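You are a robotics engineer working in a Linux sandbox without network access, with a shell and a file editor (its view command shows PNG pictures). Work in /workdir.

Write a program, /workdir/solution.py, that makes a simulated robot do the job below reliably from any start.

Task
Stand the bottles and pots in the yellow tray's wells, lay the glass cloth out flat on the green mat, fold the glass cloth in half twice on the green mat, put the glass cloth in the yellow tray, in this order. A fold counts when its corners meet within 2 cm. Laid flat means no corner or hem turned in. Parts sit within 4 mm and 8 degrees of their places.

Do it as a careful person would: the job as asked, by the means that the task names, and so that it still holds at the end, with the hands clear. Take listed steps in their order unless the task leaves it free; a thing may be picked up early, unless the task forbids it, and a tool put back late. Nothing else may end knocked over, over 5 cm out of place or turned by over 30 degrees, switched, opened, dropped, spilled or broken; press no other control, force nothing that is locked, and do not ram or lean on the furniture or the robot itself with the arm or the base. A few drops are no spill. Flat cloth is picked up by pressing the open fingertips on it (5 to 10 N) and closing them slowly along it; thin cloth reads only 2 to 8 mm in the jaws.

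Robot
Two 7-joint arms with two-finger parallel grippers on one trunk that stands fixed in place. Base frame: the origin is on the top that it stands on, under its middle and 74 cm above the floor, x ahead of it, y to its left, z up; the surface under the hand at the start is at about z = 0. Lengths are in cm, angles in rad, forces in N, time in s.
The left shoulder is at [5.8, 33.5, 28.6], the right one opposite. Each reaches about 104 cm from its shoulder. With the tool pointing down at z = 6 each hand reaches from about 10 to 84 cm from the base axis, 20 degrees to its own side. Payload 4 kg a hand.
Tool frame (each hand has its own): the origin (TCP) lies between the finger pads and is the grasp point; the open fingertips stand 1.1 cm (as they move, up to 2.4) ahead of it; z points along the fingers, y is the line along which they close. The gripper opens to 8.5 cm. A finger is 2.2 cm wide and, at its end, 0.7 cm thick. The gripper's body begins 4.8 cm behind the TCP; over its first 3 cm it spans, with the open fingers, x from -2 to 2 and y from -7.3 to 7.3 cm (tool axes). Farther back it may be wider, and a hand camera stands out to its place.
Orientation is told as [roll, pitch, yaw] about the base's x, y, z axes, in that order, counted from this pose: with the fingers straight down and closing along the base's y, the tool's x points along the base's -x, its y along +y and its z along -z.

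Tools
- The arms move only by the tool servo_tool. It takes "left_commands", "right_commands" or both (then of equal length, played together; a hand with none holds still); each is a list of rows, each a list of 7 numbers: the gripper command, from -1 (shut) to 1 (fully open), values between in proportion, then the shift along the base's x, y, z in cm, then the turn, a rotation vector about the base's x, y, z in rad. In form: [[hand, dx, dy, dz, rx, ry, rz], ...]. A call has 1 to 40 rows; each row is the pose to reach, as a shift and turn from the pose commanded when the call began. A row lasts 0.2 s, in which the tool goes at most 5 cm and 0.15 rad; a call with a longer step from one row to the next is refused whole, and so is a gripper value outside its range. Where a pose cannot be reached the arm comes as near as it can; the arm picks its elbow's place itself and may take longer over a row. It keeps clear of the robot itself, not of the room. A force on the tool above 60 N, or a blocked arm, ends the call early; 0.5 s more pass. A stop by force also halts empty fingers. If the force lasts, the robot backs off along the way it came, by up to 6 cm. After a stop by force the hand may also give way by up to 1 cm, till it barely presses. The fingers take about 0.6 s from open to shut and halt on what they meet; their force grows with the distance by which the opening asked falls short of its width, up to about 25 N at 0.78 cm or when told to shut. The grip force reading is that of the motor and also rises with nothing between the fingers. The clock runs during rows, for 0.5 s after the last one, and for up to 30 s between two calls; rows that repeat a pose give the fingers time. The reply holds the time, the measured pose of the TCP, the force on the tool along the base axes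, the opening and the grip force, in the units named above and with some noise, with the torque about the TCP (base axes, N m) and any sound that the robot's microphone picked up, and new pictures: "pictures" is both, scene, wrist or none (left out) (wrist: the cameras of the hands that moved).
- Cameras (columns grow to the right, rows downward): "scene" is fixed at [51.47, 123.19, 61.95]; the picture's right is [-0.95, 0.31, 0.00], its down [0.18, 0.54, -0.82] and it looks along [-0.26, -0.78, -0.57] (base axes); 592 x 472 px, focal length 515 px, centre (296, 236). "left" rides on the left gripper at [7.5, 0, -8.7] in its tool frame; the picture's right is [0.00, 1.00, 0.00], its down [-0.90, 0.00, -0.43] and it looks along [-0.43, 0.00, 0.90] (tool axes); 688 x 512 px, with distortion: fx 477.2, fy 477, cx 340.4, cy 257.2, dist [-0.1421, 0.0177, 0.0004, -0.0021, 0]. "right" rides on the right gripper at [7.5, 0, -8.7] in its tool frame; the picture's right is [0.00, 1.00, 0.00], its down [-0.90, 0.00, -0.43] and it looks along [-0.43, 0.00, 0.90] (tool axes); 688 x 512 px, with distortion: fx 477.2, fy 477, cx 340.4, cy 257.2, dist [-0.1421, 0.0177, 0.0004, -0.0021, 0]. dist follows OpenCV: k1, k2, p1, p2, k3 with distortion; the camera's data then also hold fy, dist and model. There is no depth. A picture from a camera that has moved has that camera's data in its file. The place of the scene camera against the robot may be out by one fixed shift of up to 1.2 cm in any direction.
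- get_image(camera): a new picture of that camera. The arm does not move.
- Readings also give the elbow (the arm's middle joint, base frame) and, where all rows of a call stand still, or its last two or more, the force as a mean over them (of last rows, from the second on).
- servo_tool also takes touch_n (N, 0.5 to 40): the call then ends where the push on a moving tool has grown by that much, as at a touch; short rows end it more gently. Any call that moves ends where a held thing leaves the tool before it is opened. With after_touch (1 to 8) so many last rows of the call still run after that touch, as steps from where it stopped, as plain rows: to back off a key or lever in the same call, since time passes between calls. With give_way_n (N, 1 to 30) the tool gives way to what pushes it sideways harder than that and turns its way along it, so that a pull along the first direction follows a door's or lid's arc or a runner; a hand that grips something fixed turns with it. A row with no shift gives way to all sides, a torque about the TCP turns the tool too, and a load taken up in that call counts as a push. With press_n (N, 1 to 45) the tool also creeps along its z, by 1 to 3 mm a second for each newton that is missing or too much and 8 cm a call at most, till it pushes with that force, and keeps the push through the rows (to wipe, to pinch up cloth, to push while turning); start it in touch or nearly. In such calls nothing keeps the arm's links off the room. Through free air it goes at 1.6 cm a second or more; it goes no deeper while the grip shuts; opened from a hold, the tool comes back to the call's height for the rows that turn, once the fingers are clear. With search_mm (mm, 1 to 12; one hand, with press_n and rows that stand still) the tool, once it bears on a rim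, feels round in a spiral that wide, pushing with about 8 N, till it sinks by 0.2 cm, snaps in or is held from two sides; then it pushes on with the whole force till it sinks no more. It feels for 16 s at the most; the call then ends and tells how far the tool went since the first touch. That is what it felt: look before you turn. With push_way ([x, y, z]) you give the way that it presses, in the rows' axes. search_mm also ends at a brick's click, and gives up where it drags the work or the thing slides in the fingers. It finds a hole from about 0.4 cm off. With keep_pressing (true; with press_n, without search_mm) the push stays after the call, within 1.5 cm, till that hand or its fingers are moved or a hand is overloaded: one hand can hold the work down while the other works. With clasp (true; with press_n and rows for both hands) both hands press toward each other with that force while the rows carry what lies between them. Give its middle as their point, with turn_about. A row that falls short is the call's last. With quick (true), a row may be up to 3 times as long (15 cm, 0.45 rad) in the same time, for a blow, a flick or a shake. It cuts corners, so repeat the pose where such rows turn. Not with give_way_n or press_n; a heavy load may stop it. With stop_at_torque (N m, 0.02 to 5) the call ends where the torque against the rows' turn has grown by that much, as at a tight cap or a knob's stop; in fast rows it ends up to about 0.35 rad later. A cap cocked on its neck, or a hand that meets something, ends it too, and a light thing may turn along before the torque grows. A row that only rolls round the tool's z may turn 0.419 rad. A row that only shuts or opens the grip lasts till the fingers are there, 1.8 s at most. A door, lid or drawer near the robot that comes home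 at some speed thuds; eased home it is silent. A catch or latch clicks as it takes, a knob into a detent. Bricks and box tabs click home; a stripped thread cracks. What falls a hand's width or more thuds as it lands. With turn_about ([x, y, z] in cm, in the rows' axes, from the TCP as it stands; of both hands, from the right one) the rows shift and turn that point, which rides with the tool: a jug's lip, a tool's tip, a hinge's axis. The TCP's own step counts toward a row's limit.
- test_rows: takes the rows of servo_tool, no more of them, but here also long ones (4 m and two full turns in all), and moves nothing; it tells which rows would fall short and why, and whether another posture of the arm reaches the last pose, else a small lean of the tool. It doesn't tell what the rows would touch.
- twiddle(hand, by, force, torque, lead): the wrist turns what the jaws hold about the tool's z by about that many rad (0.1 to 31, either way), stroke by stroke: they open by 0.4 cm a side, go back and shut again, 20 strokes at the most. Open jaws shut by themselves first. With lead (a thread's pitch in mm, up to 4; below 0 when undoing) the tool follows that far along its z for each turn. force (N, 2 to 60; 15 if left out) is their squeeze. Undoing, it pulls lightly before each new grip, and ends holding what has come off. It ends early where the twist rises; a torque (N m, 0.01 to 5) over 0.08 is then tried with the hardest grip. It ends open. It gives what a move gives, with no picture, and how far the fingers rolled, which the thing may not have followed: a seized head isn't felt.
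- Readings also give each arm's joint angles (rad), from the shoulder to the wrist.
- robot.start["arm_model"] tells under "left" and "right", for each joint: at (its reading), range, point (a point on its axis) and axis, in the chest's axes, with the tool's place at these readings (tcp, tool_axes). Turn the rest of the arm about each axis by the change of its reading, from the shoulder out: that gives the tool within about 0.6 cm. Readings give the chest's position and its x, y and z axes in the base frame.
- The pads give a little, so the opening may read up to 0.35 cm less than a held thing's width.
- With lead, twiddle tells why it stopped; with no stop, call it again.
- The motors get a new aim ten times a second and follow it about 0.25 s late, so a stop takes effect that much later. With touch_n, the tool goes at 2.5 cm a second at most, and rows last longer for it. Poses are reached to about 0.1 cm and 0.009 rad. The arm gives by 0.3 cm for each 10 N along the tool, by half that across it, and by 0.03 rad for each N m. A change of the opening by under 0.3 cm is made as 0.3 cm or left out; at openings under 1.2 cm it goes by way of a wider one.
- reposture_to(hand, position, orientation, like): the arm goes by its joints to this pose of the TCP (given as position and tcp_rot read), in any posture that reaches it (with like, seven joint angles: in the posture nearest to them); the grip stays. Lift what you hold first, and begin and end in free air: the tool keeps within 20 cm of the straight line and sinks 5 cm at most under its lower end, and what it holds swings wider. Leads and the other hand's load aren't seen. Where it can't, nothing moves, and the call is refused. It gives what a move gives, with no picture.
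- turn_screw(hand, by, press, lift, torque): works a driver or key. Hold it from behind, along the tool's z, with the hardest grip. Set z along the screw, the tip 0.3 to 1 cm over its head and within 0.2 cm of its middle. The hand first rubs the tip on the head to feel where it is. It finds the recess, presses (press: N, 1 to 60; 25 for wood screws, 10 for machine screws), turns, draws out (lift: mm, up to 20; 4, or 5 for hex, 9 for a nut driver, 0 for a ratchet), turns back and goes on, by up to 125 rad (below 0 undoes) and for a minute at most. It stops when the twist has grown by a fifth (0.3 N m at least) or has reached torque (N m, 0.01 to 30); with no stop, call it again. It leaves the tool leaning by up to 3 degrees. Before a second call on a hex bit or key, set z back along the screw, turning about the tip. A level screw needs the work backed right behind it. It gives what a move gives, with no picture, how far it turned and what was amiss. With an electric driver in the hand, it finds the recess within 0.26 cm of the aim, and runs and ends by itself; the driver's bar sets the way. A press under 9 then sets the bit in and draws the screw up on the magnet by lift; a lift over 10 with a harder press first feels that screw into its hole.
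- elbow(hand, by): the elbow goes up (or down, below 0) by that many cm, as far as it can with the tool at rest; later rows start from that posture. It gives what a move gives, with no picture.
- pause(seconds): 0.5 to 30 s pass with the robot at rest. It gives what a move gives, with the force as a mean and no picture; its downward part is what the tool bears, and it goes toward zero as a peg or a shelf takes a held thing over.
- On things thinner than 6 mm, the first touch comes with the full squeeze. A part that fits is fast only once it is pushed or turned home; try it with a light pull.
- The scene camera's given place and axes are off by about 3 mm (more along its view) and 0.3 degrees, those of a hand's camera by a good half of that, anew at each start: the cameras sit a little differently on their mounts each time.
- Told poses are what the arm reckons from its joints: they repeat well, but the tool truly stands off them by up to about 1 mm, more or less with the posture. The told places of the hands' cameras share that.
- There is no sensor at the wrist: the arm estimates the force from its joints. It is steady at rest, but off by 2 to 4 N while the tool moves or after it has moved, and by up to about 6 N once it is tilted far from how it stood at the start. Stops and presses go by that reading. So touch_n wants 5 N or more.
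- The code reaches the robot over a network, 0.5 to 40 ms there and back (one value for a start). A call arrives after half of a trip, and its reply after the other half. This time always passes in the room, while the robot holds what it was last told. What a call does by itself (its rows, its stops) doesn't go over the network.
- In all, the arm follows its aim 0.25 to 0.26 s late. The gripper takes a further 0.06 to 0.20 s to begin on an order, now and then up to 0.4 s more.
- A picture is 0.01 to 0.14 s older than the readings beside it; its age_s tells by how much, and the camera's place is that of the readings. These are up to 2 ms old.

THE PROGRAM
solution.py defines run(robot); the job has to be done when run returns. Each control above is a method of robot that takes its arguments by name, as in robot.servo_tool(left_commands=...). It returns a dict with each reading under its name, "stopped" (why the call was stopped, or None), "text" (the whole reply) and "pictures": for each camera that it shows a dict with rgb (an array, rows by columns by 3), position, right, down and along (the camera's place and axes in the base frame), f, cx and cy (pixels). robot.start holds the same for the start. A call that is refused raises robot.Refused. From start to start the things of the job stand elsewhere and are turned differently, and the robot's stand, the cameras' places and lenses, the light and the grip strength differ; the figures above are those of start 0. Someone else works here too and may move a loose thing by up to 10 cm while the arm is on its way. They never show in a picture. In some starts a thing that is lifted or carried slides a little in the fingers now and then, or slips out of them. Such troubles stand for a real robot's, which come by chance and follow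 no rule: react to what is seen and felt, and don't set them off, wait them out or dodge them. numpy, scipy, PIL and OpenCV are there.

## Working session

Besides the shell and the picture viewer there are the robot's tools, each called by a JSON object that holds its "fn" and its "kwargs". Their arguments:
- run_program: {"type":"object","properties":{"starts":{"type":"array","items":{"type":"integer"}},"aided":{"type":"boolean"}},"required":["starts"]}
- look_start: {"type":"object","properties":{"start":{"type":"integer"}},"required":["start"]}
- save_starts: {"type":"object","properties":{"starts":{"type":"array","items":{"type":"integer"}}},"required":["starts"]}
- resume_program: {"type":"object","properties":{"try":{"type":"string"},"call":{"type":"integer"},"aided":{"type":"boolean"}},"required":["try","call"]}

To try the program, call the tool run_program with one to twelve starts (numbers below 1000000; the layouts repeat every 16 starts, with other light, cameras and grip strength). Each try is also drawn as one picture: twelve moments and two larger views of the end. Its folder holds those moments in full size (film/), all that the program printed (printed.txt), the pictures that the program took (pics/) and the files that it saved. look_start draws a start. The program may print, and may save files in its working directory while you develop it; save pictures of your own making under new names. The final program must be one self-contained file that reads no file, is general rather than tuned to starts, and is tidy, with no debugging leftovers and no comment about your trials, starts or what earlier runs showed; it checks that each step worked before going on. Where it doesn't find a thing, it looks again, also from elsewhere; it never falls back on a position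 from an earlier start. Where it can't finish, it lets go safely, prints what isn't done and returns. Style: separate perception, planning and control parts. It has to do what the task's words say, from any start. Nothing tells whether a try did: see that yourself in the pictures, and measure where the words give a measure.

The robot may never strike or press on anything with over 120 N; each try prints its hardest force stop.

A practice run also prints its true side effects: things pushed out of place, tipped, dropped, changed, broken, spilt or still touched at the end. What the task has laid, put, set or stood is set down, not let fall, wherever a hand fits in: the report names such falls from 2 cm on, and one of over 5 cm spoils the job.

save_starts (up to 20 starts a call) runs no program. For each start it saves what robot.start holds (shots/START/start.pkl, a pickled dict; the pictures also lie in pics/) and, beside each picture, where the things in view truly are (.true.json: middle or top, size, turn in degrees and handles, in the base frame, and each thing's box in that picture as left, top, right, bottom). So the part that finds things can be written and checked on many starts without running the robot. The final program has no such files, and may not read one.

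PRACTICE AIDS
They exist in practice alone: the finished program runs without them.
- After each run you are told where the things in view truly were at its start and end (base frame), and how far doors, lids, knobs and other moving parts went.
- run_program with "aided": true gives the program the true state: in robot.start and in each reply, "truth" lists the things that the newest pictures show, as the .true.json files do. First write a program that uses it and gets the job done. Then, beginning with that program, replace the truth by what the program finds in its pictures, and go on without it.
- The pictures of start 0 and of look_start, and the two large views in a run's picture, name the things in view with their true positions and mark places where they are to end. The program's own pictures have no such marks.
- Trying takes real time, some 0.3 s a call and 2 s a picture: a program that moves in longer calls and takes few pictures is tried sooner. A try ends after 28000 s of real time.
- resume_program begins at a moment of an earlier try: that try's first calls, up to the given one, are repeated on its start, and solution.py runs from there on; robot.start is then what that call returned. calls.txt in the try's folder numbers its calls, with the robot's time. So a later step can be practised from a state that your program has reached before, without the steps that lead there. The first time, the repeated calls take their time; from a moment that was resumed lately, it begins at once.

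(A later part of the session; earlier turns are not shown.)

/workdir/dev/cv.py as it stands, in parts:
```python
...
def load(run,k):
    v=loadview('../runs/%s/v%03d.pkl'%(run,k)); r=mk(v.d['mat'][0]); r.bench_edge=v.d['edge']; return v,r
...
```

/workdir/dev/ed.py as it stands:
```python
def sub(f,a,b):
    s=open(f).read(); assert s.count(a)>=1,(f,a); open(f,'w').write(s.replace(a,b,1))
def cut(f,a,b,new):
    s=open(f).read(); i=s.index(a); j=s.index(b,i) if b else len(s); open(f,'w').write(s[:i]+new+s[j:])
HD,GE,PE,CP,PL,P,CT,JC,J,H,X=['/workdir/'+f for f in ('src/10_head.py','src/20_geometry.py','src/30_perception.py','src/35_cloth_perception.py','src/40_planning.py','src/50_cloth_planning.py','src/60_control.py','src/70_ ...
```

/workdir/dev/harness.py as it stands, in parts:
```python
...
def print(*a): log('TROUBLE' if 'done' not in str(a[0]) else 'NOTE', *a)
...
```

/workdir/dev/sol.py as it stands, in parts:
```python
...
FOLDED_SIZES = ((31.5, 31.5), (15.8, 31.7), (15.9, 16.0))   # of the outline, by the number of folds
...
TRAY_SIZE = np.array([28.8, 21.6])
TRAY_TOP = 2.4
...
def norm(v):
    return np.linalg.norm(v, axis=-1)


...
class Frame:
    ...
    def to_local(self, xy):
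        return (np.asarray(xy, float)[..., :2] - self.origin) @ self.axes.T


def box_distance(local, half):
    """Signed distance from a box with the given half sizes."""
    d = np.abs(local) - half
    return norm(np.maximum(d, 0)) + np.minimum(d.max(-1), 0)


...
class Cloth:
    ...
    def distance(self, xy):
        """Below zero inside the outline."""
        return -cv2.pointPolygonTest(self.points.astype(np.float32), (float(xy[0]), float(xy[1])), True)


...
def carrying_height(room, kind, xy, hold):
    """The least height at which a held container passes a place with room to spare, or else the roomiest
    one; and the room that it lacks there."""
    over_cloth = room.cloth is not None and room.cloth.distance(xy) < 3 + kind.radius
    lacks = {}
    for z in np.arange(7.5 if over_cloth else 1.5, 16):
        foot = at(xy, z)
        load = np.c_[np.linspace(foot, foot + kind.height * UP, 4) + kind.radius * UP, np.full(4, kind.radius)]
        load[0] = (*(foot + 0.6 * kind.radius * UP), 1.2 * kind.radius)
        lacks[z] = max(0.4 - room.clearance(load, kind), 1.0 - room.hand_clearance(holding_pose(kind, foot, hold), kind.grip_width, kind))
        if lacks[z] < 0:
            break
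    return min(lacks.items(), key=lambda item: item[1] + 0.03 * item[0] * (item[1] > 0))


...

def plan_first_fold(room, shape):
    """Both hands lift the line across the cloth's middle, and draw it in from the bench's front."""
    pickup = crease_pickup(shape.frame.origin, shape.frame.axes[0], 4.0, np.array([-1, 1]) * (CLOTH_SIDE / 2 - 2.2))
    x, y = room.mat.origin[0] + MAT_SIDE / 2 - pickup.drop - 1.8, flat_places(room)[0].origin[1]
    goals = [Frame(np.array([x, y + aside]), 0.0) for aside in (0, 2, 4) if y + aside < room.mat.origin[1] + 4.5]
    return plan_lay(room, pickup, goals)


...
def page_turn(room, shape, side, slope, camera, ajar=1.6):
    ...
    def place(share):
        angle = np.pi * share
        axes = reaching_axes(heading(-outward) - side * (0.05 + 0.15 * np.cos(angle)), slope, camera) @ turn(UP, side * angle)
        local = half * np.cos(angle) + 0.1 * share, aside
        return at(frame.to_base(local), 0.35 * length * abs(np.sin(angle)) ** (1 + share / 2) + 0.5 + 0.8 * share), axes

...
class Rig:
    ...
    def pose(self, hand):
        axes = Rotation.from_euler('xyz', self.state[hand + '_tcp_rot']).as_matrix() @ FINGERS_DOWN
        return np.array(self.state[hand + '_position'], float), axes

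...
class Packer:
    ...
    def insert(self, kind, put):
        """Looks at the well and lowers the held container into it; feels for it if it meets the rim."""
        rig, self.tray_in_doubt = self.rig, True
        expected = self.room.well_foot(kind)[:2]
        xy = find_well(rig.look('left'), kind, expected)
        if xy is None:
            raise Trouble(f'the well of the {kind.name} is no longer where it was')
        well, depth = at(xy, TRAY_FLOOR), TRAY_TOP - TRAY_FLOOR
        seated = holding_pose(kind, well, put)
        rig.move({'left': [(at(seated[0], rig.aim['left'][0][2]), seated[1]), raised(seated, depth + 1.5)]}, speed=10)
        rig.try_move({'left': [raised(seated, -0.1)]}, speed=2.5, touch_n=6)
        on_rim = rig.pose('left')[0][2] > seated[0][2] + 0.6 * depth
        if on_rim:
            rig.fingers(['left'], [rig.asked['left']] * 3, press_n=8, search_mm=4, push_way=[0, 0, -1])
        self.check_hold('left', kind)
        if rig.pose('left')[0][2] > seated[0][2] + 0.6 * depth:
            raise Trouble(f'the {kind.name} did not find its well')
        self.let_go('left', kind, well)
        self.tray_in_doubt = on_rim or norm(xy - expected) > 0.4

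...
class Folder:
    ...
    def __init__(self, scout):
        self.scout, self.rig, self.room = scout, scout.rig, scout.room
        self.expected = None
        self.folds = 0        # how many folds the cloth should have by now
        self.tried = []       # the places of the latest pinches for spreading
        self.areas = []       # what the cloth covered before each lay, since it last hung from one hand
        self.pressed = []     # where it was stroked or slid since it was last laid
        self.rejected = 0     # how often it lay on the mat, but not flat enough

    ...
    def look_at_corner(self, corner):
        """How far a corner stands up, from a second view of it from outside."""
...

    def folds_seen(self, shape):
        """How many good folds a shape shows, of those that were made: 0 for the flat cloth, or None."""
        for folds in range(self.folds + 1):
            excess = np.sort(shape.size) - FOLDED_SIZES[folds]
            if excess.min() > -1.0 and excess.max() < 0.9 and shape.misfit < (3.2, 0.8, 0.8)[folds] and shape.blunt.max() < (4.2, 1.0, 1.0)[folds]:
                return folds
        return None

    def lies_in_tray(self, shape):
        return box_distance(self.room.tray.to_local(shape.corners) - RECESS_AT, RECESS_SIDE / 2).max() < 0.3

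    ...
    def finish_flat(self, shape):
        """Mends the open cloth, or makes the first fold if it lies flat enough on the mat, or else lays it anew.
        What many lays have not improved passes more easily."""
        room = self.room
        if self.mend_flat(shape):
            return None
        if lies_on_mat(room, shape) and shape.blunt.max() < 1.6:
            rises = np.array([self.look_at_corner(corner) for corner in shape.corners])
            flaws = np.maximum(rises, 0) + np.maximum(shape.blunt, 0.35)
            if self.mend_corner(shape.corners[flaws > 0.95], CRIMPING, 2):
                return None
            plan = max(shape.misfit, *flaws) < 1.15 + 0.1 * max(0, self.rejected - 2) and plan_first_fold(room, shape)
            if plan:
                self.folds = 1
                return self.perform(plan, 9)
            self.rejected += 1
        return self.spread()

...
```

```bash
cd /workdir/dev; cat > /tmp/gp3.py <<'E'
import pickle,glob,os,re,numpy as np
np.set_printoptions(precision=1,suppress=True,linewidth=220)
for run in sorted(glob.glob('../runs/06[368]*_start*')+glob.glob('../runs/070*_start*')):
    if not os.path.exists(run+'/log.txt'): continue
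    flat=None; prev=0; strip=None
    L=[l for l in open(run+'/log.txt') if 'look_at_cloth' in l]
    for j,l in enumerate(L):
        m=re.search(r"\('v(\d+)', (\d+),",l); k=int(m.group(1)); A=int(m.group(2))
        d=pickle.load(open(run+'/v%03d.pkl'%k,'rb')); t=d['truth']['glass cloth']; C=np.array(t['own_corners'])
        D=np.linalg.norm(C[:,None]-C,axis=-1)
        if A>950: flat=C
        if 495<A<515 and prev>950: strip=C
        if D.max()<4 and 249<A<270 and 400<prev<480:
            c=flat.mean(0); s=np.sign(flat[:,:2]-c[:2])
            order=[int(np.argmin(np.abs(s-q).sum(1))) for q in ((-1,-1),(1,-1),(1,1),(-1,1))]
            # inwardness
            ex=(flat[order[1]]+flat[order[2]]-flat[order[0]]-flat[order[3]])[:2]
            inw=22.06-np.linalg.norm(flat[order,:2]-c[:2],axis=1)
            end=''
            for l2 in L[j:j+6]:
                k2=int(re.search(r"\('v(\d+)', (\d+),",l2).group(1)); C2=np.array(pickle.load(open(run+'/v%03d.pkl'%k2,'rb'))['truth']['glass cloth']['own_corners'])
                if C2[:,1].min()>d['mat'][0][1]+22: end='tray g%.1f'%np.linalg.norm(C2[:,None]-C2,axis=-1).max(); break
            print(run[8:],k,'flat z',flat[order,2],'in',inw,'strip z',strip[order,2],'packet z',C[order,2],'g%.1f'%D.max(),end)
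        prev=A
E
python3 /tmp/gp3.py; sed -n '1,/^def flat_places/p' ../src/50_cloth_planning.py
```

```text
063_start14 71 flat z [0.4 0.5 1.1 0.6] in [ 0.3 -0.2  0.1 -0.2] strip z [0.4 0.5 1.5 0.4] packet z [0.9 0.6 0.5 0.4] g1.0 tray g0.9
063_start17 64 flat z [0.9 0.7 0.6 0.9] in [ 0.2 -0.1  0.1  0. ] strip z [0.5 0.8 0.8 0.4] packet z [1.5 0.4 0.4 0.4] g1.2 tray g1.0
063_start19 75 flat z [0.7 0.4 0.8 0.4] in [ 0.   0.2 -0.1  0.2] strip z [0.4 0.6 0.8 0.6] packet z [1.4 1.  0.9 0.8] g2.5 tray g2.2
063_start24 76 flat z [0.5 0.8 0.4 0.5] in [0.2 0.3 0.2 0.7] strip z [0.4 0.9 0.4 0.4] packet z [0.7 0.4 0.4 0.4] g1.0 tray g0.9
063_start27 87 flat z [0.7 1.5 0.4 0.9] in [ 0.4 -0.   0.4 -0.1] strip z [0.4 2.2 0.5 0.4] packet z [1.8 0.4 0.5 0.4] g1.6 tray g1.6
063_start28 95 flat z [0.8 0.8 0.4 0.4] in [ 0.1  0.1 -0.2  0.2] strip z [0.4 0.9 0.4 0.4] packet z [1.4 0.7 0.4 0.4] g1.1 
063_start31 58 flat z [0.2 0.4 0.8 0.4] in [-0.1  0.4  0.   0.2] strip z [0.4 0.5 1.1 0.4] packet z [0.7 0.8 0.7 0.4] g1.0 tray g0.5
068_start33 72 flat z [0.4 0.3 0.4 0.6] in [0.1 0.3 0.  0. ] strip z [0.6 0.7 0.4 0.4] packet z [0.7 0.5 0.4 0.4] g0.5 tray g0.5
068_start35 80 flat z [0.4 0.7 0.5 0.6] in [-0.1 -0.1 -0.2  0.2] strip z [0.4 0.6 0.7 0.4] packet z [1.2 0.6 0.5 0.4] g1.1 tray g0.9
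068_start36 64 flat z [0.4 0.5 0.5 0.4] in [-0.   0.  -0.1 -0.2] strip z [0.4 0.8 0.6 0.4] packet z [0.7 0.5 0.5 0.4] g0.8 tray g0.6
068_start38 71 flat z [1.2 0.3 0.9 0.4] in [ 0.4  0.   0.1 -0. ] strip z [0.4 0.4 1.  0.4] packet z [2.  1.  1.  0.4] g2.0 tray g2.5
068_start39 55 flat z [0.4 0.4 0.8 0.8] in [ 0.3 -0.   0.1 -0.1] strip z [0.4 0.4 1.2 0.4] packet z [1.3 0.7 0.6 0.4] g1.0 tray g0.8
068_start40 88 flat z [0.7 0.5 0.4 1.1] in [0.  0.2 0.  0.5] strip z [0.4 0.6 0.4 0.4] packet z [1.4 0.9 0.4 0.4] g1.2 tray g0.9
068_start41 79 flat z [0.4 0.4 0.4 0.4] in [ 0.   0.1 -0.2  0.4] strip z [0.4 0.5 0.6 0.5] packet z [0.8 0.6 0.6 0.5] g0.8 tray g0.5
070_start44 107 flat z [0.6 0.6 0.4 0.6] in [-0.5  0.2 -0.5  0.1] strip z [0.4 1.  0.7 0.6] packet z [0.7 0.5 0.4 0.4] g1.5 tray g0.7
070_start45 76 flat z [1.3 0.4 0.4 0.4] in [ 0.2  0.5 -0.1  0.4] strip z [0.4 0.5 0.4 0.4] packet z [1.4 0.8 0.7 0.4] g1.3 tray g1.0
070_start46 47 flat z [0.3 0.4 0.4 0.4] in [-0.4  0.2 -0.2  0.4] strip z [0.4 0.9 0.5 0.4] packet z [0.7 0.5 0.6 0.4] g1.0 tray g0.6
070_start47 43 flat z [0.8 0.4 0.4 0.5] in [ 0.1  0.2  0.1 -0. ] strip z [0.4 0.7 0.5 0.4] packet z [0.6 0.4 0.5 0.4] g0.5 tray g0.8
070_start48 104 flat z [0.4 0.4 1.1 0.8] in [ 0.2 -0.3  0.2 -0.4] strip z [0.4 0.5 1.3 0.4] packet z [1.  0.8 1.3 0.4] g1.3 tray g1.1
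070_start51 75 flat z [0.4 0.4 0.4 0.7] in [ 0.1 -0.4  0.  -0.3] strip z [0.4 0.6 0.5 0.4] packet z [0.7 0.4 0.5 0.4] g1.3 tray g0.8
070_start52 67 flat z [0.4 0.4 0.4 0.7] in [ 0.  -0.4 -0.1 -0.3] strip z [0.8 0.9 0.6 0.4] packet z [1.2 1.1 0.5 0.4] g1.7 tray g2.5
070_start53 73 flat z [0.4 0.4 0.4 0.9] in [ 0.2 -0.3  0.2  0. ] strip z [0.4 0.4 0.5 0.4] packet z [1.  0.6 0.5 0.4] g1.3 tray g1.1
070_start53 141 flat z [1.2 0.5 0.4 0.4] in [ 0.6 -0.1  0.3 -0. ] strip z [0.4 0.6 0.8 0.9] packet z [2.8 0.8 0.7 0.8] g2.5 tray g2.2
070_start58 54 flat z [0.6 0.1 0.1 0.4] in [ 0.   0.3  0.1 -0.1] strip z [0.4 0.5 0.6 0.4] packet z [1.1 0.5 0.5 0.4] g0.8 tray g0.9
# ======================================================================================
# Planning: the cloth
# ======================================================================================

RELEASE_OPENING = 2.4
MARGIN = 1.4      # how far inside an edge the outer finger starts a pinch
FLAP = 2.6        # the height from which the edge that hangs from a pinch is laid outward
SMOOTHING = 2.1   # how far the open fingers then draw it outward
OVERHANG = 2.7    # how far the cloth stands over the bench's edge to be taken by its faces
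JAW_GAP = 8.4     # the opening with which the fingers go round it there
LEANS = (0.0, -0.25, 0.25, -0.45, 0.45, -0.6, 0.6)
# The tilt of the fingers is told as a level vector: where they point, and by what angle.
TILTS = np.array([tilt for tilt in product(np.linspace(-0.6, 0.6, 25), repeat=2) if norm(tilt) < 0.63])

# A place on the cloth's outline, and the direction into the cloth there.
Edge = namedtuple('Edge', 'xy inward is_tip')
# A pinch: the middle of the open jaws, the direction along which they close, their opening, and how
# far the hand goes that way meanwhile. The edge is the one that the pinch is measured from, and the
# partner the way from it to the other hand's pinch, if any.
Grip = namedtuple('Grip', 'xy closing opening slide edge partner', defaults=[None])
# The way of a frame that rides with the held cloth, as rows of x, y, z and turn. The frame heads to
# the side on which the cloth lies when it is let go.
Course = namedtuple('Course', 'source steps')
# One hand's part in a move: its pinch, how it holds for it, and the poses that follow.
Part = namedtuple('Part', 'grip hold poses')


def edge_grips(edge, opening=4.4, slews=(0.0, 0.35, -0.35, 0.75, -0.75)):
    """Pinches that gather the edge against an inner finger that stays where it is, the best first."""
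    closings = [direction(heading(edge.inward) + slew) for slew in slews]
    return [Grip(edge.xy + MARGIN * edge.inward + opening / 2 * closing, closing, opening, opening / 2, edge) for closing in closings]


def paired(some, others):
    """The pinches of two hands, each with the way to its partner."""
    return [[grip._replace(partner=partners[0].xy - grip.xy) for grip in grips] for grips, partners in ((some, others), (others, some))]


def root_of(grip):
    return grip.xy + grip.slide * grip.closing


def pose_over(spot, axes, opening, floor):
    """The tool's pose with its fingertips at the spot, or so much higher that they clear the floor."""
    overhang = FINGER_HALF_WIDTH * abs(axes[2, 0]) + (opening / 2 + FINGER_END) * abs(axes[2, 1])
    return at(spot, max(spot[2], floor + overhang)) - fingertip_reach(opening) * axes[:, 2], axes


def pinching_pose(room, grip, hold):
    return pose_over(at(grip.xy), hand_axes(hold.yaw, hold.lean), grip.opening, room.surface(grip.xy))


def dipped_pose(room, grip, hold):
    """A pinching pose with the outer fingertip the lower one, for an edge beside a thicker place."""
    axes = turn(at(left_of(grip.closing)), -0.09 * bool(grip.edge)) @ hand_axes(hold.yaw, hold.lean)
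    return pose_over(at(grip.xy + 0.5 * bool(grip.edge) * grip.closing), axes, grip.opening, room.surface(grip.xy))


def can_press(room, hand, grip, hold, spare=0.2):
    pose = pinching_pose(room, grip, hold)
    approach = through([at_safe_height(backed(pose, 8)), backed(pose, 8), pose])
    return room.arms[hand].posture(raised(pose, -0.7)) is not None and room.can_follow(hand, approach) \
        and min(room.hand_clearance(backed(pose, by), grip.opening) for by in (0, 8)) > spare


def crowding(tilt, grip, turned=0.0):
    """How much more the fingers ought to point at the other hand, so that the wrists keep apart."""
    if grip.partner is None:
        return 0.0
    return np.maximum(0.0, (28 - norm(grip.partner)) / 40 - tilt @ direction(heading(grip.partner) + turned))


def best_lean(room, hand, grip, yaw, turned=0.0, spare=0.2):
    """The cheapest lean with which a hand can press there, and its cost, or None."""
    costs = {lean: abs(lean) + 2.5 * crowding(-lean * direction(yaw + turned), grip, turned) for lean in LEANS}
    return next(((lean, costs[lean]) for lean in sorted(LEANS, key=costs.get) if can_press(room, hand, grip, Hold(yaw + turned, lean), spare)), None)


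def pinch_holds(room, hand, grips):
    """The workable pinches, each with its cost and the best hold for it."""
    for rank, grip in enumerate(grips):
        for yaw in heading(grip.closing) + np.array([1, -1]) * np.pi / 2:
            best = abs(wrist_twist(room.arms[hand], grip.xy, yaw)) < 2.85 and best_lean(room, hand, grip, yaw)
            if best:
                yield 2 * best[1] + 0.3 * rank, grip, Hold(yaw, best[0])


def make_course(source, keys):
    keys = np.array(keys, float)
    legs = [np.linspace(a, b, 2 + int(max(norm(b[:3] - a[:3]) / 4, abs(b[3] - a[3]) / 0.2)))[1:] for a, b in zip(keys, keys[1:])]
    return Course(source, np.vstack([keys[:1]] + legs))


def fingertip_track(course, grip):
    """Where the shut fingertips go (x, y, z) for the pinched cloth to follow a course."""
    held = course.source.to_local(root_of(grip))
    return np.array([at(Frame(step[:2], course.source.yaw + step[3]).to_base(held), step[2]) for step in course.steps])


def suited_tilt(arm, spot, crowded):
    """The tilt with which an arm best reaches a spot, given how much each tilt crowds the other hand.
    The wrist keeps forward, or the elbow would swing back toward the wall."""
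    wrists = spot + 33 * np.c_[-TILTS, np.cos(norm(TILTS))] - arm.points[1]
    costs = norm(TILTS) ** 2 + ((norm(wrists) - 42) / 27) ** 2 + (np.minimum(wrists[:, 0] - 16, 0) / 15) ** 2 + 6 * crowded ** 2
    weights = np.exp((costs.min() - costs) / 0.01)
    return weights @ TILTS / weights.sum()


def final_tilts(room, hand, grip, hold, course):
    """The tilts that a hand may end with, and their costs. An edge is let go with both fingertips on
    the bench; a crease best from fingers that point at the cloth, so that it lies down flat."""
    end, turned = fingertip_track(course, grip)[-1], course.steps[-1, 3]
    if grip.edge is None:
        body = direction(course.source.yaw + turned)
        tilts = [(0.5 - parting + 0.5 * abs(aside), parting * body + aside * left_of(body))
                 for parting in (0.5, 0.25, 0.0) for aside in (0.0, 0.3, -0.3)]
        return sorted(tilts, key=lambda tilt: tilt[0])
    closing = direction(heading(grip.closing) + turned)
    smoothed = grip._replace(xy=end[:2] - (grip.slide + SMOOTHING * (end[2] < 1)) * closing)
    best = best_lean(room, hand, smoothed, hold.yaw, turned, -0.2)
    return [(best[1], -best[0] * direction(hold.yaw + turned))] if best else []


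def carrying_poses(arm, grip, hold, course, final_tilt):
    """Poses along a course. The hand turns with the cloth, and tilts the way that suits its reach."""
    gone = np.r_[0, np.cumsum(norm(np.diff(course.steps[:, :3], axis=0)))]
    poses = []
    for spot, turned, way in zip(fingertip_track(course, grip), course.steps[:, 3], gone):
        tilt = -hold.lean * direction(hold.yaw + turned)
        tilt += (suited_tilt(arm, spot, crowding(TILTS, grip, turned)) - tilt) * min(1.0, way / 15)
        tilt += (final_tilt - tilt) * max(0.0, 1 - (gone[-1] - way) / 13)
        axes = turn(at(-left_of(tilt)), norm(tilt)) @ hand_axes(hold.yaw + turned)
        poses.append(pose_over(spot, axes, 0.0 if grip.edge else RELEASE_OPENING, course.steps[-1, 2]))
    return poses[1:]


def hand_ways(room, hand, grips, course):
    """A hand's first few workable parts along a course, each with its cost and its postures."""
    arm, found = room.arms[hand], []
    for cost, grip, hold in pinch_holds(room, hand, grips):
        start = arm.posture(pinching_pose(room, grip, hold))
        for extra, tilt in final_tilts(room, hand, grip, hold, course) if start is not None else ():
            poses = carrying_poses(arm, grip, hold, course, tilt)
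            clear = backed(poses[-1], 5)
            postures = room.postures_along(hand, poses + [blend(clear, at_safe_height(clear), share) for share in (0, 0.5, 1)], start)
            if postures and all(room.hand_clearance(pose, RELEASE_OPENING) > 0.2 for pose in poses[::-2]):
                found.append((cost + extra, Part(grip, hold, poses), [start] + postures))
                break
        if len(found) == 4:
            break
    return found


def hovering_pose(room, part):
    return backed(pinching_pose(room, part.grip, part.hold), 8)


def entry_order(room, poses):
    """The order in which the hands can swing in from their parking places to over their poses, or None."""
    postures = {hand: room.arms[hand].posture(at_safe_height(pose)) for hand, pose in poses.items()}
    if len(poses) == 1:
        return list(poses)
    for first, second in (HANDS, HANDS[::-1]):
        if room.swing_is_clear(second, room.parked[second], postures[second], room.arms[first].balls(postures[first], OPEN)):
            return first, second
    return None


def plan_parts(room, grips, course):
    """The cheapest parts for the hands that keep the arms apart: {hand: part} or None."""
    ways = []
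    for hand in grips:
        ways.append(hand_ways(room, hand, grips[hand], course))
        if not ways[-1]:
            return None
    for choice in sorted(product(*ways), key=lambda choice: sum(way[0] for way in choice)):
        parts, steps = {hand: way[1] for hand, way in zip(grips, choice)}, list(zip(*(way[2] for way in choice)))
        if all(room.arms_apart({**room.parked, **dict(zip(grips, postures))}, 4.0) > 2.5 for postures in steps[::2]) \
                and entry_order(room, {hand: hovering_pose(room, part) for hand, part in parts.items()}):
            return parts
    return None


# A way to take the cloth up: the possible pinches for one hand or two, a frame that heads from
# there into the cloth, the length that will hang from the fingers, and how promising it is.
Pickup = namedtuple('Pickup', 'name grips source drop rating', defaults=[0.0])


def descent(room, goal, drop):
    """The steps of a lay, each as the way still to go and the height. Toward the robot, the cloth is let
    down in front of the bench and drawn in over its edge, which strokes it flat. Any other way, the
    hanging hem touches down gently and trails, so that it cannot tuck under."""
    if goal.yaw == 0:
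        edge, low = room.bench_edge - goal.origin[0], max(5.5, drop - 12)
        return [(edge + 4, drop + 4), (edge + 4, low), (edge - 2, low - 0.5), (4, 4)]
    return [(drop + 4.5, drop + 3), (drop + 4, drop + 1), (drop - 1, drop - 2), (drop - 5, drop - 5.5), (3, 3.5)]


def lay_course(room, pickup, goal):
    """Lifts the cloth till it hangs free, and draws it down so that the pickup's frame ends at the goal."""
    source, drop = pickup.source, pickup.drop
    swing, ahead, steps = wrap(goal.yaw - source.yaw), direction(goal.yaw), descent(room, goal, drop)
    peeled, hung, high = source.origin + 0.3 * drop * unit(room.cloth.centre - source.origin), goal.origin + steps[0][0] * ahead, steps[0][1]
    roomy = np.maximum(hung, [room.arms['left'].base[0] + 18, -np.inf])
    lift = [(*peeled, 0.7 * drop, 0.1 * swing), (*(0.7 * peeled + 0.3 * roomy), high, 0.3 * swing), (*roomy, high, swing)] + [(*hung, high, swing)] * 2
    if pickup.name == 'crease':
        lift, landing = [(*source.origin, high, 0)], [(0, MAT_TOP + 0.6)]
    else:
        landing = [(0, FLAP), (SMOOTHING - 0.5, MAT_TOP + 0.4)]
    return make_course(source, [(*source.origin, 0, 0), (*source.origin, 3, 0)] + lift
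                       + [(*(goal.origin + way * ahead), z, swing) for way, z in steps + landing])


def plan_lay(room, pickup, goals):
    """The easiest way to lay the cloth at one of the goals: ({hand: part}, goal) or None."""
    options = []
    for hands, (rank, goal) in product((HANDS, HANDS[::-1]), enumerate(goals)):
        course = lay_course(room, pickup, goal)
        tracks = {hand: fingertip_track(course, grips[0]) for hand, grips in zip(hands, pickup.grips)}
        reach = np.array([norm(track[:, :2] - room.arms[hand].base) for hand, track in tracks.items()])
        crossed = len(tracks) == 2 and (tracks['left'] - tracks['right'])[:, 1].min() < -8
        if reach.max() < 83 and reach.min() > 11 and not crossed:
            options.append((abs(course.steps[-1, 3]) + np.abs(reach - 45).max() / 15 + 0.3 * rank, hands, course, goal))
    for _, hands, course, goal in sorted(options, key=lambda option: option[0])[:6]:
        parts = plan_parts(room, dict(zip(hands, pickup.grips)), course)
        if parts:
            return parts, goal
    return None


# --- Spreading -------------------------------------------------------------------------

def flat_places(room):
```

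```bash
cd /workdir/dev; python3 - <<'E'
import glob,re,pickle,os
n=0
for f in sorted(glob.glob('../runs/0[4-7]*_start*/log.txt')):
    t=open(f).read().split('BEGUN')[0]
    if 'plan_holds' not in t: continue
    n+=1
    d=[re.findall(r'\[([-\d.]+), ([-\d.]+), ([-\d.]+)\]',l)[0] for l in t.split('\n') if 'left the tool' in l and '  .' in l]
    rim=[re.findall(r'\[([-\d.]+), ([-\d.]+), ([-\d.]+)\]',l)[0][2] for l in t.split('\n') if 'changed by as much' in l or 'sank' in l]
    w=len(re.findall('insert TROUBLE.*did not find',t))
    tl=set()
    for p in sorted(glob.glob(os.path.dirname(f)+'/v0[0-4]*.pkl'))[8::4]:
        for k,v in pickle.load(open(p,'rb'))['truth'].items():
            if ('bottle' in k or 'pot' in k) and v.get('tilt',0)>20: tl.add(k)
    if d or w or tl: print(f[8:-8],d,rim,w,tl)
print(n)
d=pickle.load(open('../runs/070_start49/v110.pkl','rb')); print(d['truth']['glass cloth'])
E
cat lg2.py | head -40
```

```text
053_start1 [] ['7.05', '6.91', '4.97', '5.78'] 1 set()
054_start1 [] ['6.96', '6.85', '5.04'] 1 set()
063_start14 [('37.17', '39.31', '19.98')] ['7.12', '6.17'] 1 set()
068_start32 [('40.02', '55.01', '29.99'), ('40.02', '54.98', '29.97')] ['5.53', '5.1', '30.01', '29.99'] 0 set()
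070_start44 [('16.6', '8.34', '12.42')] ['5.37', '5.65'] 0 set()
070_start56 [('31.97', '26.53', '8.31'), ('42.41', '18.33', '6.77')] ['8.93', '8.3', '5.98'] 1 {'resin bottle'}
62
{'name': 'glass cloth', 'centre': [28.1, 37.7, 0.5], 'corners': [[44.0, 22.4, 0.4], [42.8, 53.5, 1.5], [12.0, 52.4, 1.1], [13.1, 21.9, 0.4]], 'top_z': 1.5, 'own_corners': [[44.0, 22.4, 0.4], [13.1, 21.9, 0.4], [12.0, 52.4, 1.1], [42.8, 53.5, 1.5]], 'lies_open': 0.98}
"""lg2.py pattern: compact story of the cloth stage"""
import sys,glob,re,ast,numpy as np
def nums(s): return [float(x) for x in re.findall(r'-?\d+\.?\d*(?:e-?\d+)?',s)]
for pat in sys.argv[1:]:
  for run in sorted(glob.glob('/workdir/runs/'+pat),key=lambda r:(r.split('_start')[0],int(r.split('start')[1]))):
    out=[]; begun=False; C=None; nx=0
    for l in open(run+'/log.txt'):
        b=l.split('] ',1)[-1].strip()
        if b.startswith('BEGUN'): begun=True; out.append('T'+l.split(']')[0].split()[-1].split('/')[0])
        if not begun:
            if b.startswith('TROUBLE') or 'REFUSED' in b or 'ELBOW' in b or 'leant' in b: out.append('!'+b[8:50].split(';')[0])
            continue
        if b.startswith('look_at_cloth') and '->' in b:
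            m=re.search(r"'v(\d+)', (\d+), ",b); t=re.search(r"\((\d[\d.]*), (\[\[.*\]\])\)",b)
            C=np.array(ast.literal_eval(t.group(2))) if t else None
            sh=nums(b.split("'(F(")[1].split("'")[0]); out.append('\n  v%s A%s'%(m.group(1),m.group(2)))
            if sh[5]<2.6 and int(m.group(2))>880 or sh[5]<1.7: out.append('%.1fx%.1f m%.1f b%s'%(sh[3],sh[4],sh[5],'/'.join('%.0f'%(10*x) for x in sh[6:10])))
        elif b.startswith('folds_seen'):
            f=b.split('-> ')[1].split()[0]
            if f!='None':
                g=nums(b.split('gaps')[1].split('z')[0]); out.append('F'+f+('' if f=='0' else ' g%.1f'%(g[1] if f=='1' else g[5])))
        elif b.startswith('PICKUP'):
            if b.split()[2]!='True': nx+=1; continue
            xy=np.array([nums(x) for x in re.findall(r'array\(\[([^\]]*)\]',b)]); g=nums(b.split('F(')[1])
            s='x%d '%nx*(nx>0)+b.split()[1]; nx=0
            if C is not None and b.split()[1]!='crease':
                d=np.linalg.norm(xy[:,None]-C[None,:,:2],axis=-1); k=d.argmin(1)
                s+='(%s%s)'%('' if len(k)==1 else ['same ','','diag ',''][(k[0]-k[1])%4],'/'.join('%.0f'%x for x in d.min(1)))
            out.append(s+' r%.1f>%s%.0f'%(g[3],'M' if g[1]>25 and abs(g[2])<.1 else 'h',g[2]/np.pi*2))
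        elif b.startswith('PINCH'): out.append('p'+'/'.join('%.0f'%(100*x) for x in nums(b)))
        elif b.startswith('LANDED'):
            if min(nums(b))<0.1: out.append('LOST'+'/'.join('%.0f'%(100*x) for x in nums(b)))
        elif b.startswith('IRON'): out.append(b.split()[-1][:5]+'(%.0f,%.0f)'%tuple(nums(b.split('[')[1])[:2]))
        elif b.startswith('look_at_corner') and '->' in b:
            n=nums(b.split('->')[1]); out.append('o%.0f'%(10*n[0])+('[%.0f,%.0f]'%(10*n[3],10*n[4]) if len(n)>3 and (n[0]>0.55 or n[4]>0.95 or n[3]>0.6) else ''))
        elif b.startswith('SLIDE'): out.append('slide')
        elif b.startswith('EASE 0'): out.append('edge'+b[8:].replace(' ',''))
        elif b.startswith('TROUBLE'): out.append('!'+b[8:70].split(';')[0])
        elif b.startswith('ELBOW'): out.append('ELBOW%.0f'%min(nums(b)[0],nums(b)[3]))
        elif b.startswith('REFUSED'): out.append('REF')
```

```bash
cd /workdir; cat src/60_control*; cat src/20_geometry* | grep -A8 "def hand_axes\|def reaching_axes\|def fingertip_reach"
```

```text
# ======================================================================================
# Control
# ======================================================================================

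ROW_TIME = 0.2


def grip_command(opening):
    return float(np.clip(2 * opening / OPEN - 1, -1, 1))


class Rig:
    """The robot: moves in absolute poses, and pictures with the robot's own parts masked."""

    def __init__(self, robot):
        self.robot, self.state = robot, robot.start
        self.arms = {hand: Arm(robot.start, hand) for hand in HANDS}
        self.room = Room(self.arms)
        self.aim = {hand: self.pose(hand) for hand in HANDS}
        self.asked = {hand: 0.0 if self.opening(hand) < 1 else self.opening(hand) for hand in HANDS}
        self.mount_error = {hand: np.zeros(6) for hand in HANDS}
        self.mat_colour = dict.fromkeys(HANDS, USUAL_MAT_COLOUR)

    def pose(self, hand):
        axes = Rotation.from_euler('xyz', self.state[hand + '_tcp_rot']).as_matrix() @ FINGERS_DOWN
        return np.array(self.state[hand + '_position'], float), axes

    def joints(self, hand):
        return np.array(self.state[hand + '_joint angles'], float)

    def opening(self, hand):
        return float(self.state[hand + '_opening'])

    def look(self, hand, target=None):
        """A picture in which the robot is masked, but for the parts that lie beyond the target."""
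        view = View(self.robot.get_image(camera=hand)['pictures'][hand], self.mount_error[hand])
        view.hide(placed(finger_balls(self.opening(hand)) + [0, 0, 0, 0.2], self.pose(hand)))
        for name, arm in self.arms.items():
            view.hide(arm.column_balls(), np.inf if target is None else norm(target - view.eye))
            view.hide(arm.link_balls(self.joints(name)) if name == hand else arm.balls(self.joints(name), self.opening(name)))
        green = view.green_colour()
        if green is not None:
            self.mat_colour[hand] = green
        view.balance(self.mat_colour[hand])
        return view

    def send(self, rows, **options):
        """One call: rows is {hand: [(pose, opening), ...]}. Tells whether it ran to its end."""
        commands = {hand + '_commands': [[grip_command(opening), *map(float, pose[0] - self.aim[hand][0]),
                                          *map(float, turn_between(self.aim[hand][1], pose[1]))]
                                         for pose, opening in steps] for hand, steps in rows.items()}
        try:
            self.state = self.robot.servo_tool(**commands, **options)
        except self.robot.Refused as why:
            raise Trouble(f'a move was refused ({why})')
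        arrived = not self.state['stopped']
        for hand, steps in rows.items():
            goal, self.asked[hand] = steps[-1]
            position, axes = self.pose(hand)
            miss = norm(position - goal[0])
            if 'press_n' not in options and (miss > 0.8 or norm(turn_between(axes, goal[1])) > 0.06):
                arrived = False
            self.aim[hand] = goal if arrived and miss < 0.15 else (position, axes)
        return arrived

    def play(self, rows, **options):
        """Any number of rows, in as many calls as they need."""
        while len(next(iter(rows.values()))):
            count = min(40, *[sum(np.cumprod([norm(turn_between(self.aim[hand][1], pose[1])) < 2.6 for pose, _ in steps]))
                              for hand, steps in rows.items()])
            if not self.send({hand: steps[:count] for hand, steps in rows.items()}, **options):
                return False
            rows = {hand: steps[count:] for hand, steps in rows.items()}
        return True

    def try_move(self, paths, speed=20.0, opening=None, **options):
        """Moves each hand through its poses, all hands in step. Tells whether they arrived."""
        rows, now = {hand: [] for hand in paths}, dict(self.aim)
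        for goals in zip(*paths.values()):
            legs = {hand: (now[hand], goal) for hand, goal in zip(paths, goals)}
            count = max(len(between(*leg, speed * ROW_TIME, 0.13)) for leg in legs.values())
            for hand, (start, goal) in legs.items():
                rows[hand] += [(blend(start, goal, share), self.asked[hand] if opening is None else opening)
                               for share in np.arange(1, count + 1) / count]
                now[hand] = goal
        return self.play(rows, **options)

    def move(self, paths, speed=20.0, opening=None, **options):
        if not self.try_move(paths, speed, opening, **options):
            raise Trouble(f'a hand did not get there ({self.state["stopped"] or "out of reach"})')

    def shift(self, hands, by, speed=20.0, opening=None):
        self.move({hand: [(self.aim[hand][0] + by, self.aim[hand][1])] for hand in hands}, speed, opening)

    def fingers(self, hands, openings, **options):
        """Takes the fingers through the openings, one to a row, with the hands at rest."""
        return self.send({hand: [(self.aim[hand], opening) for opening in openings] for hand in hands}, **options)

    def ease(self, goals, opening):
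        """Takes the hands to their nearby goals and the fingers to the opening, in step."""
        shares = np.r_[np.linspace(0, 1, 9)[1:], 1, 1]
        return self.send({hand: [(blend(self.aim[hand], goal, s), (1 - s) * self.asked[hand] + s * opening) for s in shares]
                          for hand, goal in goals.items()})

    def rise(self, hand, opening=None):
        if self.aim[hand][0][2] < SAFE_HEIGHT - 1:
            self.try_move({hand: [at_safe_height(self.aim[hand])]}, opening=opening)

    def roll(self, hand, by):
        """A quick start on a swing that turns the wrist far, as far as the elbow keeps clear."""
        position, axes = self.aim[hand]
        for share in (1.0, 0.6):
            poses = [(position, axes @ turn(UP, step)) for step in np.linspace(0, share * by, 2 + int(abs(share * by) / 0.21))[1:]]
            if self.room.postures_along(hand, poses, self.joints(hand)):
                with suppress(Trouble):
                    self.play({hand: [(pose, self.asked[hand]) for pose in poses]})
                return

    def swing_is_clear(self, hand, start, end):
        other = HANDS[hand == HANDS[0]]
        return self.room.swing_is_clear(hand, start, end, self.arms[other].balls(self.joints(other), self.opening(other)))

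    def way_is_clear(self, hand, pose):
        joints = self.arms[hand].posture(at_safe_height(pose))
        return joints is not None and self.swing_is_clear(hand, self.joints(hand), joints)

    def reposture(self, hand, joints):
        """One leg of a swing; by plain rows where the robot finds no way of its own."""
        arm, now = self.arms[hand], self.joints(hand)
        position, axes = arm.forward(joints)[0]
        angles = Rotation.from_matrix(axes @ FINGERS_DOWN).as_euler('xyz')
        try:
            self.state = self.robot.reposture_to(hand=hand, position=position.tolist(), orientation=angles.tolist(), like=joints.tolist())
            self.aim[hand] = self.pose(hand)
        except self.robot.Refused:
            if self.swing_is_clear(hand, now, joints):
                self.try_move({hand: [arm.forward(step)[0] for step in np.linspace(now, joints, 9)[1:]]})
        if norm(self.aim[hand][0] - position) > 1:
            raise Trouble(f'the {hand} arm found no way')

    def swing(self, hand, joints):
        """Goes straight to a posture, in legs that keep the tool near a straight line."""
        arm, now = self.arms[hand], self.joints(hand)
        rolled = np.r_[now[:6], joints[6]]
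        if abs(joints[6] - now[6]) > 1 and self.swing_is_clear(hand, now, rolled) and self.swing_is_clear(hand, rolled, joints):
            self.roll(hand, (joints[6] - now[6]) * np.sign(arm.pivots[6] @ arm.tool[1][:, 2]))
        for step in np.linspace(self.joints(hand), joints, 2 + int(np.abs(joints - now)[:6].max() / 1.2))[1:]:
            self.reposture(hand, step)

    def travel(self, hand, pose, opening=OPEN, joints=None):
        """Takes a hand up, over by its joints, and down to the pose. With no opening it keeps its grip."""
        high = at_safe_height(pose)
        joints = self.arms[hand].posture(high) if joints is None else joints
        if joints is None:
            raise Trouble(f'the {hand} arm cannot reach {np.round(pose[0])}')
        self.rise(hand)
        if not self.swing_is_clear(hand, self.joints(hand), joints):
            for end in (self.joints(hand), joints):
                self.swing(hand, np.r_[0.6 * end[0], 0.25, 0, 1.4, 0, 1.2, end[6]])
        self.swing(hand, joints)
        if pose[0][2] < high[0][2] or (opening is not None and abs(self.opening(hand) - opening) > 0.3):
            self.move({hand: [pose]}, opening=opening)


def hand_axes(yaw, lean=0.0):
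    """Fingers down, closing across the heading yaw. The camera is on the side opposite to that
    heading; a positive lean swings the fingertips toward the camera's side."""
    return turn(UP, yaw) @ turn(Y, lean) @ FINGERS_DOWN


def reaching_axes(way, slope, side):
    """Fingers that point along the heading way and down by the slope, one above the other. The camera
    is to their left (side 1) or right (side -1)."""
    along, aside = at(np.cos(slope) * direction(way), -np.sin(slope)), side * at(left_of(direction(way)))
    return np.column_stack([aside, np.cross(along, aside), along])


def fingertip_reach(opening):
    """How far the fingertips stand ahead of the TCP."""
    return 2.4 - 1.3 * (max(opening - 0.9, 0.0) / 7.6) ** 2


def camera_over(xy, height, yaw, slant):
    """The tool's pose from which its camera sees xy in mid picture, slant away from the vertical."""
    axes = hand_axes(yaw, CAMERA_PITCH - slant)
    eye = at(xy - direction(yaw) * height * np.tan(slant), height)
```

```bash
cd /workdir/dev; python3 lg2.py '063_start19' | fold -w 250 | tail -4; grep look_at_cloth ../runs/063_start19/log.txt | tail -7 | cut -c1-330;  grep look_at_cloth ../runs/070_start49/log.txt | tail -2 | cut -c1-330; python3 - <<'E'
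import pickle,glob
for f in sorted(glob.glob('../runs/070_start49/v19*.pkl')):
    d=pickle.load(open(f,'rb')); print(f[-8:],d['truth']['glass cloth']['own_corners'])
E
tail -12 ../runs/070_start49/printed.txt | cut -c1-400; cat t_full.py
```

```text
v41 A969 31.1x31.6 m2.0 b1/7/1/27 F0 iron(12,51) | v43 A987 31.5x31.6 m0.4 b2/6/1/6 F0 o10[-0,6] o-2 o3 o4 crimp(13,29) | v49 A982 31.4x31.6 m0.5 b-1/7/1/7 F0 o13[-5,5] o-3 o3 o5 crimp(13,28) | v55 A982 31.5x31.6 m0.5 b-1/7/1/7 F0 o16[-6,5] o-2 o3 o4
 x2 hem(4/4) r5.7>M0 p23/33 <None right hand out of reach, approached as far> | v62 A998 31.6x31.7 m0.7 b4/6/1/10 F0 iron(16,51) | v65 A985 31.5x31.6 m0.3 b3/5/1/5 F0 o-2 o-2 o3 o6[1,4] crease r0.0>M0 <stopped in row 1 (left hand): the arm was block>
 p20/40 | v72 A506 15.9x31.9 m0.2 b3/3/2/1 F1 g2.8 slide <slip> | v74 A459 31.7x15.9 m0.2 b3/3/1/3 F1 g2.8 edge[0.2,0.2] | v75 A255 15.9x16.1 m0.2 b3/1/3/3 F2 g2.5 slide <slip> | v78 A207 15.8x16.1 m0.2 b2/2/2/2 F2 g2.4 edge[0.85] | v80 A243 15.7x15.
5 m0.2 b2/2/3/3 F2 g2.2 done
[350 732/1385] look_at_cloth () -> cloth ('v62', 998, 4, '(F([28.38 40.52] 0.009), [31.62 31.66], 0.70, [0.39 0.57 0.06 1.03])', (0.98, [[13.1, 24.7, 0.7], [13.2, 55.8, 0.4], [44.0, 56.3, 0.8], [43.9, 25.2, 0.4]]))
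[363 755/1422] look_at_cloth () -> cloth ('v65', 985, 3, '(F([24.93 43.95] 0.015), [31.5  31.64], 0.33, [0.34 0.52 0.09 0.47])', (1.0, [[9.7, 28.2, 0.7], [9.3, 59.3, 0.4], [40.4, 59.9, 0.8], [40.6, 28.7, 0.4]]))
[403 851/1608] look_at_cloth () -> cloth ('v72', 506, 4, '(F([35.45 39.05] 0.000), [15.89 31.9 ], 0.22, [0.34 0.31 0.24 0.1 ])', (0.52, [[43.0, 23.2, 0.4], [42.8, 54.8, 0.6], [43.3, 54.7, 0.8], [41.4, 25.5, 0.6]]))
[415 874/1654] look_at_cloth () -> cloth ('v74', 459, 2, '(F([34.27 35.03] -0.041), [31.7  15.94], 0.22, [0.26 0.26 0.13 0.32])', (0.51, [[49.6, 42.0, -1.5], [18.9, 43.2, 0.6], [19.0, 43.7, 0.7], [48.0, 40.5, 0.2]]))
[436 938/1775] look_at_cloth () -> cloth ('v75', 255, 4, '(F([25.94 35.85] -0.060), [15.89 16.09], 0.18, [0.29 0.14 0.29 0.28])', (0.26, [[18.6, 43.8, 1.4], [18.6, 44.0, 0.8], [18.6, 44.2, 0.9], [20.6, 42.7, 1.0]]))
[451 966/1819] look_at_cloth () -> cloth ('v78', 207, 2, '(F([42.2  35.09] -0.003), [15.8  16.05], 0.23, [0.2  0.19 0.24 0.24])', (0.24, [[34.4, 42.7, 1.3], [34.4, 42.8, 0.8], [34.4, 43.0, 0.9], [36.4, 41.6, 1.0]]))
[464 1011/1975] look_at_cloth () -> cloth ('v80', 243, 4, '(F([32.65 77.28] 0.007), [15.74 15.47], 0.19, [0.16 0.22 0.29 0.3 ])', (0.25, [[24.8, 70.0, 1.4], [24.9, 69.8, 0.8], [24.8, 69.7, 0.9], [26.1, 71.5, 1.0]]))
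[1000 2134/2864] look_at_cloth () -> cloth ('v184', 982, 3, '(F([26.19 35.62] -0.008), [31.14 31.64], 0.69, [0.17 0.41 0.17 0.86])', (0.99, [[41.9, 51.4, 0.4], [41.4, 20.0, 0.4], [10.3, 20.3, 0.7], [10.9, 50.5, 1.3]]))
[1021 2171/2906] look_at_cloth () -> cloth ('v190', 978, 4, '(F([25.65 36.02] 0.013), [31.14 31.62], 0.47, [0.18 0.41 0.16 0.57])', (0.97, [[41.1, 52.1, 0.4], [41.2, 20.7, 0.4], [10.1, 20.5, 0.7], [10.3, 50.9, 1.5]]))
v190.pkl [[41.1, 52.1, 0.4], [41.2, 20.7, 0.4], [10.1, 20.5, 0.7], [10.3, 50.9, 1.5]]
v191.pkl [[41.1, 52.1, 0.4], [41.2, 20.7, 0.4], [10.1, 20.5, 0.7], [10.3, 50.9, 1.5]]
v192.pkl [[41.1, 52.1, 0.4], [41.2, 20.7, 0.4], [10.1, 20.5, 0.7], [10.3, 50.9, 1.5]]
v193.pkl [[41.1, 52.1, 0.4], [41.2, 20.7, 0.4], [10.1, 20.5, 0.7], [10.3, 50.9, 1.5]]
v194.pkl [[41.1, 52.1, 0.4], [41.2, 20.7, 0.4], [10.1, 20.5, 0.7], [10.3, 50.9, 1.5]]
v195.pkl [[41.1, 52.1, 0.4], [41.2, 20.7, 0.4], [10.1, 20.5, 0.7], [10.3, 50.9, 1.5]]
v196.pkl [[41.1, 52.1, 0.4], [41.2, 20.7, 0.4], [10.1, 20.5, 0.7], [10.3, 50.9, 1.5]]
CLOTH_TRIES = 42
```

```bash
cd /workdir/dev; cat > /tmp/p.py <<'E'
from ed import *
sub(PL,'''    over_cloth = room.cloth is not None and room.cloth.distance(xy) < 3 + kind.radius
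    lacks = {}
    for z in np.arange(7.5 if over_cloth else 1.5, 16):''','''    over_cloth = room.cloth is not None and room.cloth.distance(xy) < 3 + kind.radius
    over_tray = box_distance(room.tray.to_local(xy), TRAY_SIZE / 2) < 1 + kind.radius
    lacks = {}
    for z in np.arange(7.5 if over_cloth else TRAY_TOP + 2.4 if over_tray else 1.5, 16):''')
sub(JC,'''        on_rim = rig.pose('left')[0][2] > seated[0][2] + 0.6 * depth
        if on_rim:''','''        sunk = seated[0][2] + 0.75 * depth   # this leaves room for a container that has slid in the fingers
        on_rim = rig.pose('left')[0][2] > sunk
        if on_rim:''')
sub(JC,'''        if rig.pose('left')[0][2] > seated[0][2] + 0.6 * depth:''','''        if rig.pose('left')[0][2] > sunk:''')
sub(P,"half * np.cos(angle) + 0.1 * share, aside","half * np.cos(angle) - 0.15 * share, aside")
sub(P,'''def plan_first_fold(room, shape):''','''def corner_flaws(shape, rises):
    """How badly each corner of the flat cloth would spoil the folds. The back right one ends on top of the
    packet and the back left one under it; the front ones end between the layers, which press them flat."""
    return np.maximum(rises, 0) * (1.3, 0.55, 0.55, 1.0) + np.maximum(shape.blunt, 0.35)


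def plan_first_fold(room, shape):''')
sub(J,'''            rises = np.array([self.look_at_corner(corner) for corner in shape.corners])
            flaws = np.maximum(rises, 0) + np.maximum(shape.blunt, 0.35)
''','''            flaws = corner_flaws(shape, [self.look_at_corner(corner) for corner in shape.corners])
''')
cut(J,'''    def folds_seen(self, shape):''','''    def lies_in_tray''','''    def folds_seen(self, shape):
        """How many good folds a shape shows, of those that were made: 0 for the flat cloth, or None."""
        for folds, leeway in enumerate((3.2, 1.1, 1.5 if self.lies_in_tray(shape) else 1.1)[:self.folds + 1]):
            excess = np.sort(shape.size) - FOLDED_SIZES[folds]
            if excess.min() > -1.0 and excess.max() < 0.9 and shape.misfit < leeway and shape.blunt.max() < 1.3 * leeway:
                return folds
        return None

''')
sub(J,'''        self.expected = None
        self.folds = 0        # how many''','''        self.expected = None  # where the cloth was taken, till it is seen again
        self.folds = 0        # how many''')
E
PYTHONPATH=.:$PYTHONPATH python3 /tmp/p.py; cat ed.py; grep -n "SQUARE =" ../src/*; cat ../src/20_geometry*
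```

```text
def sub(f,a,b):
    s=open(f).read(); assert s.count(a)>=1,(f,a); open(f,'w').write(s.replace(a,b,1))
def cut(f,a,b,new):
    s=open(f).read(); i=s.index(a); j=s.index(b,i) if b else len(s); open(f,'w').write(s[:i]+new+s[j:])
HD,GE,PE,CP,PL,P,CT,JC,J,H,X=['/workdir/'+f for f in ('src/10_head.py','src/20_geometry.py','src/30_perception.py','src/35_cloth_perception.py','src/40_planning.py','src/50_cloth_planning.py','src/60_control.py','src/70_job_containers.py','src/80_job_cloth.py','dev/harness.py','dev/xlib.py')]
../src/20_geometry.py:7:SQUARE = np.array([(-0.5, -0.5), (0.5, -0.5), (0.5, 0.5), (-0.5, 0.5)])
# ======================================================================================
# Geometry
# ======================================================================================

X, Y, UP = np.eye(3)
FINGERS_DOWN = np.diag([-1.0, 1.0, -1.0])
SQUARE = np.array([(-0.5, -0.5), (0.5, -0.5), (0.5, 0.5), (-0.5, 0.5)])


def norm(v):
    return np.linalg.norm(v, axis=-1)


def unit(v):
    v = np.asarray(v, float)
    return v / (np.linalg.norm(v) + 1e-12)


def wrap(angle):
    return (angle + np.pi) % (2 * np.pi) - np.pi


def heading(v):
    return np.arctan2(v[1], v[0])


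def direction(angle):
    return np.array([np.cos(angle), np.sin(angle)])


def left_of(v):
    return np.array([-v[1], v[0]])


def cross2(a, b):
    return a[..., 0] * b[..., 1] - a[..., 1] * b[..., 0]


def at(xy, z=0.0):
    return np.array([xy[0], xy[1], z], float)


def turn(axis, angle):
    return Rotation.from_rotvec(unit(axis) * angle).as_matrix()


def turn_between(start, end):
    return Rotation.from_matrix(end @ start.T).as_rotvec()


def blend(start, end, share):
    """The pose that share of the way from one pose to another."""
    return start[0] + share * (end[0] - start[0]), Rotation.from_rotvec(share * turn_between(start[1], end[1])).as_matrix() @ start[1]


def nearest_rotation(matrix):
    u, _, vt = np.linalg.svd(matrix)
    return u @ vt


def hand_axes(yaw, lean=0.0):
    """Fingers down, closing across the heading yaw. The camera is on the side opposite to that
    heading; a positive lean swings the fingertips toward the camera's side."""
    return turn(UP, yaw) @ turn(Y, lean) @ FINGERS_DOWN


def reaching_axes(way, slope, side):
    """Fingers that point along the heading way and down by the slope, one above the other. The camera
    is to their left (side 1) or right (side -1)."""
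    along, aside = at(np.cos(slope) * direction(way), -np.sin(slope)), side * at(left_of(direction(way)))
    return np.column_stack([aside, np.cross(along, aside), along])


def fingertip_reach(opening):
    """How far the fingertips stand ahead of the TCP."""
    return 2.4 - 1.3 * (max(opening - 0.9, 0.0) / 7.6) ** 2


def camera_over(xy, height, yaw, slant):
    """The tool's pose from which its camera sees xy in mid picture, slant away from the vertical."""
    axes = hand_axes(yaw, CAMERA_PITCH - slant)
    eye = at(xy - direction(yaw) * height * np.tan(slant), height)
    return eye - axes @ CAMERA_MOUNT, axes


@dataclass
class Frame:
    """A place and a heading on the bench."""
    origin: np.ndarray
    yaw: float

    @property
    def axes(self):
        return np.array([direction(self.yaw), left_of(direction(self.yaw))])

    def to_base(self, local):
        return self.origin + np.asarray(local, float) @ self.axes

    def to_local(self, xy):
        return (np.asarray(xy, float)[..., :2] - self.origin) @ self.axes.T


def box_distance(local, half):
    """Signed distance from a box with the given half sizes."""
    d = np.abs(local) - half
    return norm(np.maximum(d, 0)) + np.minimum(d.max(-1), 0)


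def segment_distance(points, a, b):
    a, b = np.asarray(a, float), np.asarray(b, float)
    t = np.clip((points - a) @ (b - a) / ((b - a) @ (b - a) + 1e-12), 0, 1)
    return norm(points - a - t[..., None] * (b - a))


def fit_line(points):
    """A point on the best line, its direction from first to last point, and the worst misfit."""
    centre = points.mean(0)
    along = np.linalg.svd(points - centre, full_matrices=False)[2][0]
    if along @ (points[-1] - points[0]) < 0:
        along = -along
    return centre, along, np.abs(cross2(points - centre, along)).max()


def lines_meet(p, d, q, e):
    return p + d * cross2(q - p, e) / (cross2(d, e) + 1e-9)
```

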